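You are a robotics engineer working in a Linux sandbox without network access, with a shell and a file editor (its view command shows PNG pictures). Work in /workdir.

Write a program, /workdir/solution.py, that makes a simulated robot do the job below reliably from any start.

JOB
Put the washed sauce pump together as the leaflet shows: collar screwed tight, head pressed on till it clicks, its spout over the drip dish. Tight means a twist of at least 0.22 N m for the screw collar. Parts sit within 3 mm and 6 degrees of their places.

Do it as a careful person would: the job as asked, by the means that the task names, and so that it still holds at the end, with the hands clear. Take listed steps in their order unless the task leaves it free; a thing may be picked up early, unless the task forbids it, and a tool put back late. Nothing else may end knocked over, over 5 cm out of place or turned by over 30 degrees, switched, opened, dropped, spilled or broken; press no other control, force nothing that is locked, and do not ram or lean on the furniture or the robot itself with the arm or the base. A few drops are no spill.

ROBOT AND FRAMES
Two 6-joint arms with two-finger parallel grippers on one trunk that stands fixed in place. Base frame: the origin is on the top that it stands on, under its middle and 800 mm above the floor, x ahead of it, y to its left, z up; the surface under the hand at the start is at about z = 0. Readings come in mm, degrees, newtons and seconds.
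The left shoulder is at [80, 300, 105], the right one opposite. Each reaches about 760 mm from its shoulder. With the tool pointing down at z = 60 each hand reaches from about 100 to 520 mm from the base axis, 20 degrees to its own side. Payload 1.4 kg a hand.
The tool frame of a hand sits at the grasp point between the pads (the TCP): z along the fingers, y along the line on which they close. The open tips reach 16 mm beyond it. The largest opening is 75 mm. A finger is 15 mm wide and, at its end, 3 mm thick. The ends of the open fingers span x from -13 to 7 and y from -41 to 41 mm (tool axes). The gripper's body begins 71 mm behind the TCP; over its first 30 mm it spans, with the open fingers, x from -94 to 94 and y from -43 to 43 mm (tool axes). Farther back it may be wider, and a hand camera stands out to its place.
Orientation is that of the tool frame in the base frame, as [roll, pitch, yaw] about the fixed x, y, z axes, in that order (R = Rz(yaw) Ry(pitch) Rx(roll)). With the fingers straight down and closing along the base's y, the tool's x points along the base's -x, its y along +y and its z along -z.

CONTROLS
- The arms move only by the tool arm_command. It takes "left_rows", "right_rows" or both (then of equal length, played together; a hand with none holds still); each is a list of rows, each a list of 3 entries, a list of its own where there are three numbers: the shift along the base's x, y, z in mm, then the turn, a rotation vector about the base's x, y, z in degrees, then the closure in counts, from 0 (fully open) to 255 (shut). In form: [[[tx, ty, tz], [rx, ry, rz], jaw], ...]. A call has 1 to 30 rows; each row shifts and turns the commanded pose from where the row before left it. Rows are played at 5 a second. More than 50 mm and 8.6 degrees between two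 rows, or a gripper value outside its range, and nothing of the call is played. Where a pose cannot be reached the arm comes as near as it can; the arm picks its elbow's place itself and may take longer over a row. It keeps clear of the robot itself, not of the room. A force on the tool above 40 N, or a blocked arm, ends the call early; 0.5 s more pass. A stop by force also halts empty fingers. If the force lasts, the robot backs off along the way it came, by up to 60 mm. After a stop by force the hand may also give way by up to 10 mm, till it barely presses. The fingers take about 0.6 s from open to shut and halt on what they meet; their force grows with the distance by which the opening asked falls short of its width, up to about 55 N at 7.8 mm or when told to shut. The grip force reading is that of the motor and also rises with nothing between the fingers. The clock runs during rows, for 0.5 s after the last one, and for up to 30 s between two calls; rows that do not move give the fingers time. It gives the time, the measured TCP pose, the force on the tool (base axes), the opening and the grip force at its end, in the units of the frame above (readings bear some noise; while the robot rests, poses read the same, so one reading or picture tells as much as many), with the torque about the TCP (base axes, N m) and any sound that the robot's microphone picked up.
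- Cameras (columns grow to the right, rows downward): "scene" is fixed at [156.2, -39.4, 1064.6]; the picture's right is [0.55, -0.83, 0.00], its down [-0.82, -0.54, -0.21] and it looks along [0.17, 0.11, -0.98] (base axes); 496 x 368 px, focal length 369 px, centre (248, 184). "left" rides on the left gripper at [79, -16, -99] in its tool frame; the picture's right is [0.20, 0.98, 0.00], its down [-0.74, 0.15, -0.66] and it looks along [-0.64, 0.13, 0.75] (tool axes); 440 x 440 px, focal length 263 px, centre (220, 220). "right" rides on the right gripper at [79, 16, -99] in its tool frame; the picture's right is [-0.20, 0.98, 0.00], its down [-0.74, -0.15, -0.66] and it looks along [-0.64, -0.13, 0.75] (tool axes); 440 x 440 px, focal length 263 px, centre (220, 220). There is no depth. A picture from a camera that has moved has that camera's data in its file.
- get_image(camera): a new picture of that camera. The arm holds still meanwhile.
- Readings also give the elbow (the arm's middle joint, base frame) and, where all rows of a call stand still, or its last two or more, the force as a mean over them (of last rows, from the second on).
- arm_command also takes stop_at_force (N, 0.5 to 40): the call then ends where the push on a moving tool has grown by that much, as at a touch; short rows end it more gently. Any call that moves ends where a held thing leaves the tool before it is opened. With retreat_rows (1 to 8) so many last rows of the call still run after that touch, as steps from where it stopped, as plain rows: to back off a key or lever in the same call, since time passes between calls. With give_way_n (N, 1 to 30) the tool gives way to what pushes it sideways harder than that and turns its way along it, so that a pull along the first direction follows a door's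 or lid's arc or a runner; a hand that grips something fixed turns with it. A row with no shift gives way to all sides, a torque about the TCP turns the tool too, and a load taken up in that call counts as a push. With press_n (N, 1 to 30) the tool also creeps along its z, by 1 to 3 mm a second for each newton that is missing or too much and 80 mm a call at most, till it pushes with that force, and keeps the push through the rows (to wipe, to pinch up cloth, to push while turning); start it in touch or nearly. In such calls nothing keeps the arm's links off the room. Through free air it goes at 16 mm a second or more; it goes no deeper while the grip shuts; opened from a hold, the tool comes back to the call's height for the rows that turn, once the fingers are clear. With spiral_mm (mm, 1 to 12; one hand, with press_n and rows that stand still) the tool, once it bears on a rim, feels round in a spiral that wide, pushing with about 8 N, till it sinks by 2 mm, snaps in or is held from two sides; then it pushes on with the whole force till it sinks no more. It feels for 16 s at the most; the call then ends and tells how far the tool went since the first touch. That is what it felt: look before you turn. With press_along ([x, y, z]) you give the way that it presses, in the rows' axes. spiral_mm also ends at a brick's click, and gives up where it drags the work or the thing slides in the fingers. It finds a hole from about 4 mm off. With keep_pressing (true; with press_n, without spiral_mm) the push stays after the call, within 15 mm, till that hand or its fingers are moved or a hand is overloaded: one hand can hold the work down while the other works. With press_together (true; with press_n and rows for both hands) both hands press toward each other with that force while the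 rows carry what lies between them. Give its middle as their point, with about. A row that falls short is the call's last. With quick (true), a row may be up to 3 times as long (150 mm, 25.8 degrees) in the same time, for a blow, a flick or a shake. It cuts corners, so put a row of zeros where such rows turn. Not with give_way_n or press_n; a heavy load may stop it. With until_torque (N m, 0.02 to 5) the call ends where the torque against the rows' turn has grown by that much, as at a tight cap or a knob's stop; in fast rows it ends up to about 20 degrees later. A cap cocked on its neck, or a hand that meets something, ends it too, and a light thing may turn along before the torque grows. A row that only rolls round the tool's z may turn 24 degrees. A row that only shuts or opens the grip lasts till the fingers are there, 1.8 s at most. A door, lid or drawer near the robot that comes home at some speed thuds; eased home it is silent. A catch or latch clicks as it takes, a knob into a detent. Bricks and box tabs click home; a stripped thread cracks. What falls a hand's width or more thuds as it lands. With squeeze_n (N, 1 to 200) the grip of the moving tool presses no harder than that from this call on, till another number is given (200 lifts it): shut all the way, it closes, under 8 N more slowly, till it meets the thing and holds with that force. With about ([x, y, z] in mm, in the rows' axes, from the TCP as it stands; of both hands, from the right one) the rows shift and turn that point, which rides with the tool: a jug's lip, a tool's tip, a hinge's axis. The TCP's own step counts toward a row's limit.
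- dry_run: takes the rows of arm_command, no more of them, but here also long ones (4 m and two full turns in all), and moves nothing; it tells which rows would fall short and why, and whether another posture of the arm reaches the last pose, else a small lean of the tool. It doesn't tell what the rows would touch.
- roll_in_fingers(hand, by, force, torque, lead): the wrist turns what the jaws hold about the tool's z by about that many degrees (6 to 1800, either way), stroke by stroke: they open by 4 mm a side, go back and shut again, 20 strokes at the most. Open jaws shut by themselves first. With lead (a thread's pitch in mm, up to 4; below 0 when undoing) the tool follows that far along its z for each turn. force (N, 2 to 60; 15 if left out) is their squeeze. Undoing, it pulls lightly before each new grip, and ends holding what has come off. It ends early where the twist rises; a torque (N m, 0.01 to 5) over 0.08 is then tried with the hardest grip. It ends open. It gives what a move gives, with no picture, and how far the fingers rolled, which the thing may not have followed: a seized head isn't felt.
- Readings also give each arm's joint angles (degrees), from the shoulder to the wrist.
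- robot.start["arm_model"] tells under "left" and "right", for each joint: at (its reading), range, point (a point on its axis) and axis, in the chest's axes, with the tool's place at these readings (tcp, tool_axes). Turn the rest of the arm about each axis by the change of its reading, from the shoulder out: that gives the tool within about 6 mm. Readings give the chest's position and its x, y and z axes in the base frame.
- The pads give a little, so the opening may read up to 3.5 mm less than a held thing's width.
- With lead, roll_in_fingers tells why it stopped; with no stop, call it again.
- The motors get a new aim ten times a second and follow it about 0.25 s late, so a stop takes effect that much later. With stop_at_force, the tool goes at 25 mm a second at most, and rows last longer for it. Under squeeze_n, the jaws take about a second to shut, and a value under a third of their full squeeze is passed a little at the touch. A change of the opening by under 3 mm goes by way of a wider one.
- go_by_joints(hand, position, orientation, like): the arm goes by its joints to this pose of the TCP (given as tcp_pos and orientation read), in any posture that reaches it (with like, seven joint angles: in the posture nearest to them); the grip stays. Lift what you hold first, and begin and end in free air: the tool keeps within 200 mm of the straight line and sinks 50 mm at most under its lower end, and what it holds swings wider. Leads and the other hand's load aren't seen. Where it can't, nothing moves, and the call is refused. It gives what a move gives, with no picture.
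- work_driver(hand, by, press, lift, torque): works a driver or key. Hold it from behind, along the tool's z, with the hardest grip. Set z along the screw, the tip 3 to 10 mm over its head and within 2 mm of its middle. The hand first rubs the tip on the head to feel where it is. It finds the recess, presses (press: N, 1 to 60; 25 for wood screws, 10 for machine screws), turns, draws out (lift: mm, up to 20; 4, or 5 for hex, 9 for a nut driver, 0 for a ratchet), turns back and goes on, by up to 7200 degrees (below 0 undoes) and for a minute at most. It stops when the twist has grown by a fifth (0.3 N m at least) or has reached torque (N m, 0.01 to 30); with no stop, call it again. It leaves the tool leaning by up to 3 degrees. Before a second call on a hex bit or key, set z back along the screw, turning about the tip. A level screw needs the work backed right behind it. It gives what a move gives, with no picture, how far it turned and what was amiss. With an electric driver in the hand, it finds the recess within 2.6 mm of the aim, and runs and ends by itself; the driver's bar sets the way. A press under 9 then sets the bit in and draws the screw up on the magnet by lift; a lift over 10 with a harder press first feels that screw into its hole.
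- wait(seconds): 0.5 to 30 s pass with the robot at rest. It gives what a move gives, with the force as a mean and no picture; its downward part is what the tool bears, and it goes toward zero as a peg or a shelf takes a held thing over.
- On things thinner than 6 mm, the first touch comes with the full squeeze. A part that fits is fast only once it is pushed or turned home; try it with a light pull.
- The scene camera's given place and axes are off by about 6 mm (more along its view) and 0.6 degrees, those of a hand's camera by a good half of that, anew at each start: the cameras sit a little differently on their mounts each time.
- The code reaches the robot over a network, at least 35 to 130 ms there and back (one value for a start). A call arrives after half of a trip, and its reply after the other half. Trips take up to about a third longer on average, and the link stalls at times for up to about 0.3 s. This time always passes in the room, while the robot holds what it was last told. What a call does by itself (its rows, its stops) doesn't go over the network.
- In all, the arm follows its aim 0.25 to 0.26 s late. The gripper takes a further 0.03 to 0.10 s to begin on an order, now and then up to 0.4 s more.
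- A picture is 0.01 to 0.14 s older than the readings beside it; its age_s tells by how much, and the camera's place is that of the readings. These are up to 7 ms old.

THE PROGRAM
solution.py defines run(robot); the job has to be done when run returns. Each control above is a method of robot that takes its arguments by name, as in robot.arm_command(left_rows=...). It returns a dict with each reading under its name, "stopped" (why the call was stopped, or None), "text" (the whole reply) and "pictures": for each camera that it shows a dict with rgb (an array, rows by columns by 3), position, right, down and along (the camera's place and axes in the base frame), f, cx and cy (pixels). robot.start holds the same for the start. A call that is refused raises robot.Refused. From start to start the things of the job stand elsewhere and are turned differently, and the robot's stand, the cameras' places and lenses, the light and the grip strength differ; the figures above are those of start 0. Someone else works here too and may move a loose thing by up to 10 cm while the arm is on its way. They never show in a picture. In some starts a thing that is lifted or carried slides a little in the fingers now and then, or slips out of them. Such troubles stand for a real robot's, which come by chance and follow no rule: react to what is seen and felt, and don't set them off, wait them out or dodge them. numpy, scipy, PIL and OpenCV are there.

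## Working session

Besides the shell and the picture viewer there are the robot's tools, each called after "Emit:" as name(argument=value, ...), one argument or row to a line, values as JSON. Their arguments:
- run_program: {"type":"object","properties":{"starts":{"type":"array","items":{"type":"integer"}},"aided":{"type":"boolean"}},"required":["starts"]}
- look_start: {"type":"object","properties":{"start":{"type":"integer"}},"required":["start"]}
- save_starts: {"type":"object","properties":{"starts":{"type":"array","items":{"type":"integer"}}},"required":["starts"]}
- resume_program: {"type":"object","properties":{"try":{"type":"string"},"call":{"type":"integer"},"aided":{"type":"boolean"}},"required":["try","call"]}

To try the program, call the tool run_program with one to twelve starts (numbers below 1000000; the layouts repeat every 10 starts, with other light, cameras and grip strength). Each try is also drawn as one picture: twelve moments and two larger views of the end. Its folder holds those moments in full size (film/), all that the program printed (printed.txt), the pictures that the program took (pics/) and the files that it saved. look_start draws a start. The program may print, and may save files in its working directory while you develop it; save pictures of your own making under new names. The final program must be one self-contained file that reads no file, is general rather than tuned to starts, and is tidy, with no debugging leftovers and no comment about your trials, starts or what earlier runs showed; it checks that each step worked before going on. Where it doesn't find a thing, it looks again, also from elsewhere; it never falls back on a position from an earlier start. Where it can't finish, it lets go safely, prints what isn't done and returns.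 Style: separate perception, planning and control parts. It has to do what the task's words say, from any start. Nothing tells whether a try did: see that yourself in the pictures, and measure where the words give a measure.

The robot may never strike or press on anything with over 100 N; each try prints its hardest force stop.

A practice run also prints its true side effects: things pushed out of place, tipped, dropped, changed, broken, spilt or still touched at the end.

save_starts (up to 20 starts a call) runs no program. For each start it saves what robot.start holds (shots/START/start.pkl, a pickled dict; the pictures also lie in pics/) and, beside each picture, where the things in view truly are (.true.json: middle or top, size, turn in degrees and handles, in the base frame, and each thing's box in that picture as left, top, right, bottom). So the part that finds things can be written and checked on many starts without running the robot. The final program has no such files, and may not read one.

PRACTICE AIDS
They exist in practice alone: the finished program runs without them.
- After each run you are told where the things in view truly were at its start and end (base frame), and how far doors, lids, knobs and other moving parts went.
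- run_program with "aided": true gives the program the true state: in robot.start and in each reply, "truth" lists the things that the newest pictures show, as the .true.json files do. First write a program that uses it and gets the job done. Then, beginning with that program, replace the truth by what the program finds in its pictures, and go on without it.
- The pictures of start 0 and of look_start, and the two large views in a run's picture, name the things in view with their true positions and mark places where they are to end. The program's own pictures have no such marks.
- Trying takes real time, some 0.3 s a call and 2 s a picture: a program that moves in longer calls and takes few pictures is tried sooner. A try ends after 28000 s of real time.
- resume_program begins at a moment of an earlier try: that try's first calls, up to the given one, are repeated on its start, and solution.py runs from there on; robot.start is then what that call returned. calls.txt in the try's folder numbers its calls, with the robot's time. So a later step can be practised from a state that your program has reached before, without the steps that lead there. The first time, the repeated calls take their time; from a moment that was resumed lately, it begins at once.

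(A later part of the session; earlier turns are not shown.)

```bash
cd /workdir/dev; wc -l src/*.py; cat build.sh; cat fakeall.sh; cat src/80_job.py
```

```text
   206 src/10_base.py
   272 src/20_shapes.py
   215 src/30_picture.py
   251 src/40_belief.py
   301 src/50_find.py
   547 src/60_plan.py
   176 src/70_control.py
   575 src/80_job.py
  2543 total
cd /workdir/dev
if [ "$1" = final ]; then cat src/[0-9]*.py > ../solution.py
else (cat src/[0-9]*.py util.py; echo "AIDED_INIT=${1:-0}"; cat wrap.py $2) > ../solution.py; fi
cd /workdir/dev; sh build.sh 0
for s in 0 2 4 6 8; do python3 fake.py $s; done > /tmp/a0 2>&1 & for s in 1 3 5 7 9; do python3 fake.py $s; done > /tmp/a1 2>&1; wait; cat /tmp/a0 /tmp/a1 | tr '\n' '|'; echo
for s in 0 1 2 3 4 5 6 7 8 9; do echo $s $(grep -h "plan_transfer \[\|fit \|!!\|post_observer \[.*scene" /tmp/fake$s/trace.txt | cut -c9- | sed 's/-> plan_transfer//; s/,None//; s/[0-9.]*s$//; s/,(.*\]/ SPOT]/; s/fit //;s/left/L/;s/right/R/;s/ w[0-9]* b[0-9]*//; s/-> post_ob.*/NOOBS/;s/ lean/ /' | uniq); done


# =====================================================================================
# The job
# =====================================================================================

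class GiveUp(Trouble):
    """Trying again would not help."""


class Lost(Trouble):
    """A thing is not where it was thought to be."""

    def __init__(self, name, dropped=False):
        super().__init__(f"the {name} is not where it was")
        self.name, self.dropped = name, dropped


@dataclass
class Hold:
    """A part in a hand, on its way to a seat in the frame of `base` (None: the table), or a little `aside` of that."""
    belief: Belief
    name: str
    hand: str
    grip: Grip
    last_seen: np.ndarray
    base: str = None
    seat: Pose = None
    aside: tuple = (0, 0, 0)
    over_stem: bool = False
    mishaps: int = 0

    def seat_pose(self):
        """The seat's place, with the axes of the base; for a part that goes over the stem, right below its top."""
        seat = self.belief.pose(self.base) @ Pose(self.seat.p)
        if self.over_stem:
            x, y, z = seat.local(self.belief.pose("piston")(STEM_TOP * UP))
            seat = seat @ Pose((x, y, z - HEAD_DEPTH if self.name == "head" else 0))
        return seat @ Pose(self.aside)

    def tool_at(self, height):
        """The tool pose that has the part so far above its seat."""
        return self.seat_pose() @ Pose(height * UP, self.seat.R) @ self.belief.value[self.name].inv()

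    def offset(self):
        return self.seat_pose().inv() @ self.belief.pose(self.name) @ Pose(R=self.seat.R.T)

    def gripped(self):
        return self.belief.gaps[self.hand] > self.grip.width / 2

    def slide(self, size):
        """How the part may have slid between the pads."""
        return size ** 2 * spread((3, 0.3, 3), (1, 6, 1)), self.grip.point


def nudge(name, shift, rise, tilt, turn):
    """How a thing may have been upset: by mm across and up, by degrees of tilt and turn."""
    return {name: (spread((shift, shift, rise), (tilt, tilt, turn)), SHAPES[name].middle)}


STAND_NUDGE = nudge("stand", 4, 0.7, 0.7, 3)
HEAD_SWIVEL = {"head": (spread(1.5, (1.5, 1.5, 20)), 10 * UP)}
SUNK_PARTS = ("ball", "spring")
PECKS = np.vstack([np.zeros((3, 3)), 2.2 * spin(2, rad([0, 180, 90, 270]))[:, :, 0],
                   3.6 * spin(2, rad([45, 225, 135, 315]))[:, :, 0]])
COLLAR_TWIST, COLLAR_TWIST_READ = 0.44, 0.33


class Job:
    def __init__(self, robot):
        self.robot, self.hold, self.grasps_tried, self.found_unmoved = robot, None, [], None
        scene = robot.start["pictures"]["scene"]
        axes = Rotation.from_matrix(np.c_[scene["right"], scene["down"], scene["along"]]).as_matrix()
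        self.belief = Belief({hand: read_joints(robot.start, hand) for hand in HANDS}, Pose(scene["position"], axes))
        self.arms = Arms(robot, self.belief)

    # ---------------------------------------------------------------------- looking

    def look(self, camera, upsets=None):
        return self.belief.look(self.arms.shoot(camera).picture(), upsets)

    def free_hands(self):
        return [hand for hand in HANDS if self.hold is None or hand != self.hold.hand]

    def tour(self, views, floor):
        """Takes a picture from each (hand, readings) that can be got to, one arm after the other."""
        shots = []
        for hand in HANDS:
            postures = [q for viewer, q in views if viewer == hand]
            while postures:
                postures.sort(key=lambda q: -norm((q - self.belief.joints[hand]) * JOINT_EFFORT))
                goal = postures.pop()
                with suppress(NoWay, Stopped):
                    self.arms.park(other_hand(hand), floor)
                    self.arms.travel(hand, goal, FULL_OPENING, floor)
                    shots.append(self.arms.shoot(hand))
        return shots

    def begin(self):
        """Measures the hand cameras against the fingers and gets the arms out of the scene camera's view."""
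        for hand in HANDS:
            picture = self.robot.start["pictures"][hand]
            self.belief.see_fingers(Picture(hand, picture, picture["rgb"]))
        for hand in HANDS:
            self.arms.rise(hand)

    def survey(self):
        """Finds the board, the arms' errors, the stand and the parts."""
        belief, shots = self.belief, [self.arms.shoot("scene")]
        if not find_board(belief, shots[0]):
            raise Trouble("the drying board does not show")
        rim = belief.pose("board")(BOARD_PLATE.outline(UP)[0][::3])
        overviews = {hand: plan_survey(belief, [hand], rim, 3, SURVEY_Z, (260, 420), 0) for hand in HANDS}
        for view in overviews["left"]:
            for shot in self.tour([view], SURVEY_Z):
                belief.see_board_roughly(shot.board_picture())
                shots.append(shot)
        closer = plan_survey(belief, HANDS, work_area(belief, 20, front=-140), 12, SURVEY_Z, (170, 320), 0)
        survey = Survey(belief, shots + self.tour(overviews["right"] + closer, SURVEY_Z))
        survey.calibrate()
        for name in survey.find(SOUGHT, work_area(belief, TILE, front=-140)):
            self.search(name)

    def search(self, name, dropped=False):
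        """Looks for a thing on the table: near where it last was, if that is known, and then everywhere.

        Till it is found, the arms keep clear of its last place.
        """
        belief, floor = self.belief, SURVEY_Z
        last = belief.pose(name).p if name in belief.value else None
        if name == "stand":
            floor = max([floor] + [belief.pose(thing)(SHAPES[thing].cloud)[:, 2].max() for thing in belief.things()])
        for seed, (around, count) in enumerate(((last, 6), (None, 12), (None, 16)), 1):
            views = plan_survey(belief, self.free_hands(), work_area(belief, 20, around), count, floor,
                                (170, floor + 170), seed)
            survey = Survey(belief, self.tour(views, floor) + [self.arms.shoot("scene")])
            if not survey.find([name], work_area(belief, TILE, around), dropped):
                self.found_unmoved = name if last is not None and norm(belief.pose(name).p - last) < 8 else None
                return
        raise GiveUp(f"the {name} cannot be found")

    def inspect(self, name, upset, steepness, views=1):
        """Looks at a thing from several sides, till so many views show it near its place. Tells whether any does."""
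        belief, shown = self.belief, 0
        target = belief.pose(name)(SHAPES[name].middle)
        for turn, hand in zip(rad([200, 110, 270, 160]), 4 * self.free_hands()[::-1]):
            side = unit(spin(2, turn)[:, 0] + steepness * UP)
            with suppress(NoWay, Stopped):
                self.arms.park(other_hand(hand))
                view = plan_view(belief, hand, name, target, lambda away: 4 * away @ side)
                self.arms.travel(hand, view, FULL_OPENING)
                shown += bool(self.look(hand, {**STAND_NUDGE, **upset})[name])
            if shown == views:
                break
        return shown > 0

    def watch(self, hold, *cameras):
        """Measures the held part anew, with all else in view. Tells whether the stand may still be where it was."""
        if not hold.gripped():
            raise Trouble(f"the {hold.name} has slipped out")
        self.belief.loosen(hold.name, spread((0.3, 0.1, 0.3), (0.2, 0.5, 0.2)), hold.grip.point)
        if hold.over_stem:
            self.belief.loosen("piston", spread((0.3, 0.3, 0.1), (1.2, 1.2, 0)), 20 * UP)
        hold.last_seen, verdicts = self.belief.pose(hold.name).p, []
        for camera in cameras:
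            picture = self.arms.shoot(camera).picture()
            seen = self.belief.look(picture, {**STAND_NUDGE, hold.name: hold.slide(1)})
            if seen[hold.name] is False and camera in (HANDS if hold.name == "head" else [hold.hand]):
                self.belief.see_upset(picture, hold.name, hold.slide(3))
            if hold.over_stem and not seen["piston"]:
                self.belief.see_stem(picture)
            verdicts += [seen[name] for name in ("stand", "lid") if self.belief.root(name) == "stand"]
        return any(verdicts) or False not in verdicts

    # ---------------------------------------------------------------------- picking

    def take(self, name, grasp):
        """Closes a hand on a part, after looking at it twice on the way."""
        belief, arms, hand, grip = self.belief, self.arms, grasp.hand, grasp.grip
        if self.hold is None:
            arms.park(other_hand(hand))
        stand_off = STAND_OFF + sunk(belief.pose(name)(grip.point))
        arms.travel(hand, belief.readings_for(hand, backed(belief.pose(name) @ grasp.tool, stand_off)), grip.opening)
        belief.loosen(name, spread((0.7, 0.7, 0.3), 0.3), SHAPES[name].middle)
        self.confirm(name, hand)
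        arms.steer(hand, backed(belief.pose(name) @ grasp.tool, 22))
        self.confirm(name, hand)
        tool = belief.pose(name) @ grasp.tool
        arms.creep(hand, tool.moved(-UP), 5)
        for limit in (9, 7, 6):
            miss = tool.p - belief.pose(hand).p
            if miss @ tool.axis > limit:
                arms.relax(hand)
                raise Lost(name)
            if norm(miss) < 1.6 or limit == 6:
                break
            arms.correct(hand, tool)
        arms.jaws(hand, grip.width + 6, grip.width, grip.width - 6, 0, 0)
        if not grip.width - 6 < belief.gaps[hand] < grip.width + 3:
            raise Lost(name)
        self.hold = Hold(belief, name, hand, grip, belief.pose(name).p)
        belief.clasp(name, hand, grip.point, grip.squares)

    def confirm(self, name, hand):
        """Measures a loose part from the hand that is about to take it. Raises Lost if it has gone."""
        belief, picture = self.belief, self.arms.shoot(hand).picture()
        seen = belief.look(picture, nudge(name, 4, 0.5, 0.5, 4))[name]
        if seen is False and name == "head":
            seen = belief.see_upset(picture, name, nudge(name, 4, 4, 8, 8)[name])
        if not seen and name != self.found_unmoved and \
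                shows(View(picture, belief, name), name, belief.pose(name)) is False:
            raise Lost(name)
        if name == "collar" and self.hold is None and wrong_way_up(belief, picture):
            belief.put(name, belief.pose(name) @ Pose(COLLAR_TOP * UP, spin(0, np.pi)), spread(1, 1))
            raise Trouble("the collar lies the other way up")

    def lift(self, hold, least):
        """Raises the part, and out of its seat if it is in there."""
        part, pose, axis = PARTS[hold.name], self.belief.pose(hold.name), UP
        seat = self.belief.pose(part.base) @ Pose(part.seat)
        least += sunk(pose(hold.grip.point))
        if norm(seat.local(pose.p)[:2]) < 15:
            lowest = seat.local(pose(SHAPES[hold.name].cloud))[:, 2].min()
            least, axis = max(least, part.entry + CLEAR - lowest), seat.axis
        self.arms.creep(hold.hand, self.arms.told(hold.hand).moved(least * axis), 8)

    def pass_over(self, hold):
        """Gives an overturned part to the other hand, which takes it the right way up."""
        belief, arms = self.belief, self.arms
        held = Grasp(hand=hold.hand, grip=hold.grip, tool=belief.value[hold.name].inv())
        place, grasp = plan_meeting(belief, hold.name, held)
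        arms.park(grasp.hand)
        arms.travel(hold.hand, belief.readings_for(hold.hand, place @ held.tool))
        self.watch(hold, hold.hand)
        try:
            self.take(hold.name, grasp)
        finally:
            arms.let_go(other_hand(self.hold.hand))
            arms.park(other_hand(self.hold.hand))
        self.watch(self.hold, grasp.hand)

    # ---------------------------------------------------------------------- placing

    def bring(self, hold, base, seat, entry, drop, symmetry):
        """Carries the part to above its seat, turned the way that suits the arm best."""
        belief, hand = self.belief, hold.hand
        seats = seat @ Pose(np.zeros((symmetry, 3)), spin(2, HEADINGS[::ROUND // symmetry]))
        tools = belief.pose(base) @ seats @ belief.value[hold.name].inv()
        merits = place_merits(Room(belief, hand, [hold.name], parked=True), hold.grip, tools,
                              belief.pose(base).axis, entry, drop) - 30 * tools.R[:, 2, 1] ** 2
        if not np.isfinite(merits.max()):
            raise NoWay(f"the {hold.name} cannot be put in place as it is held")
        hold.base, hold.seat, hold.aside = base, seats[merits.argmax()], (0, 0, 0)
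        hold.over_stem = bool(base) and PARTS[hold.name].over_stem
        self.arms.park(other_hand(hand))
        self.arms.travel(hand, belief.readings_for(hand, hold.tool_at(entry + CLEAR)))

    def post_observer(self, hold, entry, drop):
        """Sets the other hand's camera to look at the seat from the side. Gives the cameras that can see it."""
        belief, hand, other = self.belief, hold.hand, other_hand(hold.hand)
        target = hold.seat_pose()(max(entry, drop) * UP + (0, 0, 5))
        own = unit((belief.pose(hand + " camera").p - target)[:2])
        tools = [hold.tool_at(entry + CLEAR), hold.tool_at(drop), backed(hold.tool_at(drop), BACK_OFF)]
        busy = [arm_balls(hand, inverse(hand, tool)[0], FULL_OPENING) for tool in tools]
        steepness = 0.25 if hold.name == "head" else 0.45

        def prefer(away):
            return -2.5 * np.abs(unit(away[:, :2]) @ own) - 3 * np.abs(away[:, 2] - steepness)

        with suppress(NoWay):
            self.arms.travel(other, plan_view(belief, other, hold.name, target, prefer, busy), FULL_OPENING)
            return hand, other
        return hand, "scene"

    def align(self, hold, height, cameras):
        """Holds the part right above its seat."""
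        self.arms.steer(hold.hand, hold.tool_at(height))
        self.watch(hold, *cameras)
        for share in (1 / 2, 1 / 3, 1 / 3, 1 / 3):
            self.arms.steer(hold.hand, hold.tool_at(height), share)
            if share < 0.5 and hold.over_stem and hold.offset().p[2] > height + 4.5:
                raise Trouble(f"the {hold.name} is held up above its place")
            if share < 0.5 and norm(hold.offset().p[:2]) < 1.2:
                return

    def sink(self, hold, height, enough, step=2.5):
        """Lowers the part toward `height`; tells whether it got down to `enough`."""
        self.arms.creep(hold.hand, hold.tool_at(height), step)
        for _ in range(2):
            if hold.offset().p[2] > enough:
                self.arms.correct(hold.hand, hold.tool_at(max(height, hold.offset().p[2] - 2.5)))
        return hold.offset().p[2] <= enough

    def enter(self, hold, entry, drop, cameras):
        """Gets the part past the rim that it meets at `entry`: where the pictures put the opening, else beside that."""
        for hold.aside in PECKS:
            self.align(hold, entry + HOVER, cameras)
            if self.sink(hold, max(entry - 8, drop - 2), entry - 4):
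                return
            self.belief.loosen("stand", spread(0.4, 0.2))
            self.arms.creep(hold.hand, hold.tool_at(entry + HOVER), 5)
            if not self.watch(hold, *cameras):
                raise Lost("stand")
        raise Trouble(f"the {hold.name} does not go in")

    def release(self, hold):
        self.belief.attach(hold.name, hold.base)
        self.hold = None
        self.arms.let_go(hold.hand)

    def insert(self, hold):
        belief, name, part = self.belief, hold.name, PARTS[hold.name]
        self.bring(hold, part.base, Pose(part.seat), part.entry, part.drop, part.symmetry)
        belief.loosen("stand", spread(0.3, 0.15))
        cameras = self.post_observer(hold, part.entry, part.drop)
        if not self.watch(hold, *cameras):
            raise Lost("stand")
        if part.drop > part.entry:
            self.align(hold, part.drop + HOVER, cameras)
        else:
            self.enter(hold, part.entry, part.drop, cameras)
        if name == "head":
            self.press_head(hold, cameras)
            self.straighten(hold, cameras)
        else:
            hold.over_stem, hold.aside = False, (0, 0, 0)
            self.sink(hold, part.drop or -5, part.drop + 2.5, 4 if part.drop else 3)
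            self.watch(hold, *cameras)
        self.release(hold)
        self.expect_seated(hold)
        if name not in SUNK_PARTS:
            seen = [self.look(camera, {**STAND_NUDGE, **nudge(name, 2, 7, 3, 3)})[name] for camera in cameras]
            if False in seen and not any(seen):
                raise Lost(name)

    def expect_seated(self, hold):
        """Updates the belief for a part that has left the fingers at or above its seat."""
        belief, name = self.belief, hold.name
        belief.loosen("stand", spread(0.5, 0.3))
        if name == "collar":
            belief.put("piston", Pose(PARTS["piston"].seat), spread((0.5, 0.5, 1.5), (1.2, 1.2, 0)), "barrel")
        if hold.offset().p[2] > 8:
            belief.put(name, hold.seat, spread((0.5, 0.5, 3), (1, 1, 1)), hold.base)
        tilt = 3 if name == "piston" else 1
        belief.loosen(name, spread((0.7, 0.7, 1.5), (tilt, tilt, 1)), (0, 0, 6))
        if name in SUNK_PARTS:
            belief.drop(name)

    def seated(self, name):
        """Whether a part is in its place, as last seen. The ball and the spring are there when they have sunk in."""
        if name not in self.belief.value:
            return True
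        shift, tilt, turn = seat_error(self.belief, name)
        if name == "head":
            return self.hold is None and norm(shift[:2]) < 8 and ("snap" in self.arms.sounds or shift[2] < 2)
        lowest = -11 if name == "collar" else -3.5
        return self.hold is None and norm(shift[:2]) < 3.5 and lowest < shift[2] < 3.5 and \
            max(tilt, abs(turn)) < rad(9 if name == "piston" else 4.5)

    def set_down(self, hold, spot):
        self.bring(hold, None, spot, 6, 0, ROUND if PARTS[hold.name].symmetry == ROUND else 1)
        self.align(hold, HOVER + 3, [hold.hand])
        self.sink(hold, -2, 1)
        self.release(hold)
        self.belief.loosen(hold.name, spread((1.5, 1.5, 1), (2, 2, 3)), SHAPES[hold.name].middle)
        self.look(hold.hand)

    def fit(self, name):
        """Gets one part onto its seat, by way of a stopover if need be."""
        for _ in range(4):
            if self.seated(name):
                if name in self.belief.value:
                    self.belief.attach(name, PARTS[name].base)
                self.grasps_tried = []
                return
            spot = None
            if self.hold is None:
                grasp, spot = plan_transfer(self.belief, name, self.grasps_tried)
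                self.grasps_tried.append(grasp)
                self.take(name, grasp)
                self.lift(self.hold, LIFT)
                self.watch(self.hold, grasp.hand)
            if self.hold.grip not in PARTS[name].grips:
                self.pass_over(self.hold)
            if spot is None:
                self.insert(self.hold)
            else:
                self.set_down(self.hold, spot)
                self.grasps_tried.pop()
        raise Trouble(f"the {name} does not sit right")

    # ---------------------------------------------------------------------- collar and head

    def screw_collar(self):
        """Turns the collar down stroke by stroke till it withstands the twist."""
        belief, arms, grip = self.belief, self.arms, PARTS["collar"].grips[0]
        self.fit("collar")
        hand, lean, first, last = plan_strokes(belief, grip)

        def tool(heading, sunk=0.0):
            axis = belief.pose("lid") @ Pose((0, 0, belief.value["collar"].p[2] - sunk))
            R = tool_axes(heading, lean)
            return axis @ Pose(grip.height * UP - R @ (grip.pad_x, 0, grip.bite), R)

        def arc(a, b, sunk=0.0):
            return np.array([belief.readings_for(hand, tool(a + t * (b - a), sunk))
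                             for t in eased(abs(b - a) / rad(7.5))])

        def heading():
            local = belief.pose("lid").R.T @ belief.pose(hand).R[:, 1]
            return last + wrap(np.arctan2(-local[0], local[1]) - last)

        arms.park(other_hand(hand))
        arms.travel(hand, belief.readings_for(hand, backed(tool(first), BACK_OFF)), FULL_OPENING)
        self.look(hand, STAND_NUDGE)
        arms.steer(hand, tool(first))
        for _ in range(int(rad(2000) / (first - last))):
            arms.jaws(hand, grip.width + 6, 0, 0)
            if abs(belief.gaps[hand] - grip.width + 2) > 4:
                raise Lost("collar")
            arms.play(hand, belief.readings_for(hand, tool(first, 6))[None])
            resists = arms.turn(hand, arc(first, last, 6), 0.3)
            belief.loosen("stand", spread(0.5, (0.2, 0.2, 1)))
            belief.loosen("collar", spread((0.3, 0.3, 1), (0.5, 0.5, 0)))
            self.look(hand, nudge("stand", 6, 0.5, 0.5, 15))
            if resists and belief.value["collar"].p[2] > COLLAR_TIGHT_Z + 4:
                arms.turn(hand, arc(heading(), first, 3), 0.5)
            elif resists and self.tighten(hand, heading):
                arms.let_go(hand)
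                belief.loosen("stand", spread(1, (1.2, 1.2, 2)))
                self.look(hand, STAND_NUDGE)
                return
            arms.jaws(hand, grip.width, FULL_OPENING, FULL_OPENING)
            arms.settle(hand, arc(heading(), first))
        raise Trouble("the collar does not screw down")

    def tighten(self, hand, heading):
        """Twists the collar harder than it must be. Tells whether it withstands that, as measured."""
        axis, middle, tight = self.belief.pose("lid").axis, self.belief.pose("collar")(12 * UP), False
        for _ in range(8):
            before = heading()
            self.arms.bear(hand, middle, -2 * axis, -COLLAR_TWIST * axis)
            tight = before - heading() < rad(1) and -self.arms.exerted(hand, middle)[1] @ axis > COLLAR_TWIST_READ
            if tight:
                break
        self.arms.relax(hand)
        return tight

    def press_head(self, hold, cameras):
        """Presses harder and harder along the stem till the head clicks."""
        arms, axis = self.arms, hold.seat_pose().axis
        arms.sounds = ""
        with suppress(Stopped):
            for force in (5, 10, 14, 17, 20, 23, 26):
                if "snap" not in arms.sounds:
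                    arms.bear(hold.hand, self.belief.pose("head")(15 * UP), -force * axis)
        arms.relax(hold.hand)
        self.watch(hold, *cameras)
        if "snap" not in arms.sounds and hold.offset().p[2] > HEAD_CATCH / 3:
            raise Trouble("the head does not click")

    def straighten(self, hold, cameras):
        """Swings the head that has clicked on till the piston stands upright and the spout is over the dish."""
        hold.base, hold.seat = PARTS["head"].base, Pose(PARTS["head"].seat)
        hold.over_stem, hold.aside = False, (0, 0, 0)
        for _ in range(3):
            move = plan_straightening(self.belief)
            if norm(log(move.R)) < rad(1.7):
                return
            self.arms.creep(hold.hand, move @ self.belief.pose(hold.hand))
            self.watch(hold, *cameras)

    def aim_spout(self):
        """Looks at the head with the hands clear, and sets it right if it leans or is turned from the dish."""
        belief = self.belief
        self.fit("head")
        for good_enough in rad([2.8, 3.2, 3.8, 4.5]):
            belief.loosen("head", spread(0.5, (1, 1, 2)), 10 * UP)
            if not self.inspect("head", HEAD_SWIVEL, 1.0, 2):
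                raise Lost("head")
            if norm(log(plan_straightening(belief).R)) < good_enough:
                return
            self.take("head", plan_transfer(belief, "head", self.grasps_tried)[0])
            hold = self.hold
            self.straighten(hold, [hold.hand])
            self.release(hold)
            self.expect_seated(hold)
            self.look(hold.hand, HEAD_SWIVEL)
        raise Trouble("the spout does not stay over the dish")

    # ---------------------------------------------------------------------- the whole

    def recover(self, trouble):
        """Gets back to a state from which the step can be tried anew."""
        belief, hold = self.belief, self.hold
        if hold is not None and not hold.gripped():
            trouble = self.note_slip(hold)
        elif hold is not None and hold.name == "head" and "snap" in self.arms.sounds and hold.base:
            self.release(hold)
        elif hold is not None:
            hold.mishaps += 1
            with suppress(NoWay):
                self.lift(hold, 10)
            if isinstance(trouble, NoWay) or hold.mishaps > 1:
                self.set_down(hold, plan_rest(belief, hold.name, hold.hand, hold.grip))
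        elif "board" in belief.value:
            with suppress(NoWay):
                self.arms.let_go(self.arms.last_moved)
        if isinstance(trouble, Lost) and trouble.name in belief.value and belief.root(trouble.name) not in HANDS:
            upset = nudge(trouble.name, 6, 6, 6, 10)
            if belief.root(trouble.name) != "stand" or not self.inspect(trouble.name, upset, 0.7):
                self.search(trouble.name, trouble.dropped)

    def note_slip(self, hold):
        """A part has left the fingers: it is on its seat if it fell right above that, else somewhere below."""
        belief, self.hold = self.belief, None
        if hold.base is not None and norm(hold.offset().p[:2]) < 6:
            belief.attach(hold.name, hold.base)
            self.expect_seated(hold)
        else:
            x, y, _ = below = (hold.last_seen + belief.pose(hold.name).p) / 2
            belief.put(hold.name, standing(x, y, resting_height(belief.pose("board"), below, 1)), spread(1, 1))
        self.arms.jaws(hold.hand, hold.grip.width)
        with suppress(NoWay):
            self.arms.let_go(hold.hand)
        return Lost(hold.name, dropped=True)

    def persist(self, step, *arguments):
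        """Does a step, and recovers and tries anew after each mishap."""
        trouble = None
        for _ in range(7):
            try:
                if trouble is not None:
                    self.recover(trouble)
                return step(*arguments)
            except GiveUp:
                raise
            except Trouble as mishap:
                trouble = mishap
        raise trouble

    def finish(self):
        """Puts down whatever is still held and gets the hands clear."""
        hold = self.hold
        with suppress(Trouble):
            if hold is not None and hold.gripped():
                self.lift(hold, 10)
                self.set_down(hold, plan_rest(self.belief, hold.name, hold.hand, hold.grip))
        for hand in (self.arms.last_moved, other_hand(self.arms.last_moved)):
            with suppress(Trouble):
                if self.arms.opening[hand] == 0:
                    self.arms.let_go(hand)
            with suppress(Trouble):
                self.arms.park(hand)

    def run(self):
        steps = [("find the parts", self.survey)]
        for name in PARTS:
            steps.append((f"fit the {name}", self.fit, name))
            if name == "collar":
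                steps.append(("screw the collar tight", self.screw_collar))
        steps.append(("turn the spout over the dish", self.aim_spout))
        try:
            self.begin()
            while steps:
                self.persist(*steps[0][1:])
                steps.pop(0)
        except Trouble as trouble:
            print(f"Stopped: {trouble}. Not done: {', '.join(step[0] for step in steps)}.")
        if "board" in self.belief.value:
            self.finish()


def run(robot):
    Job(robot).run()
```

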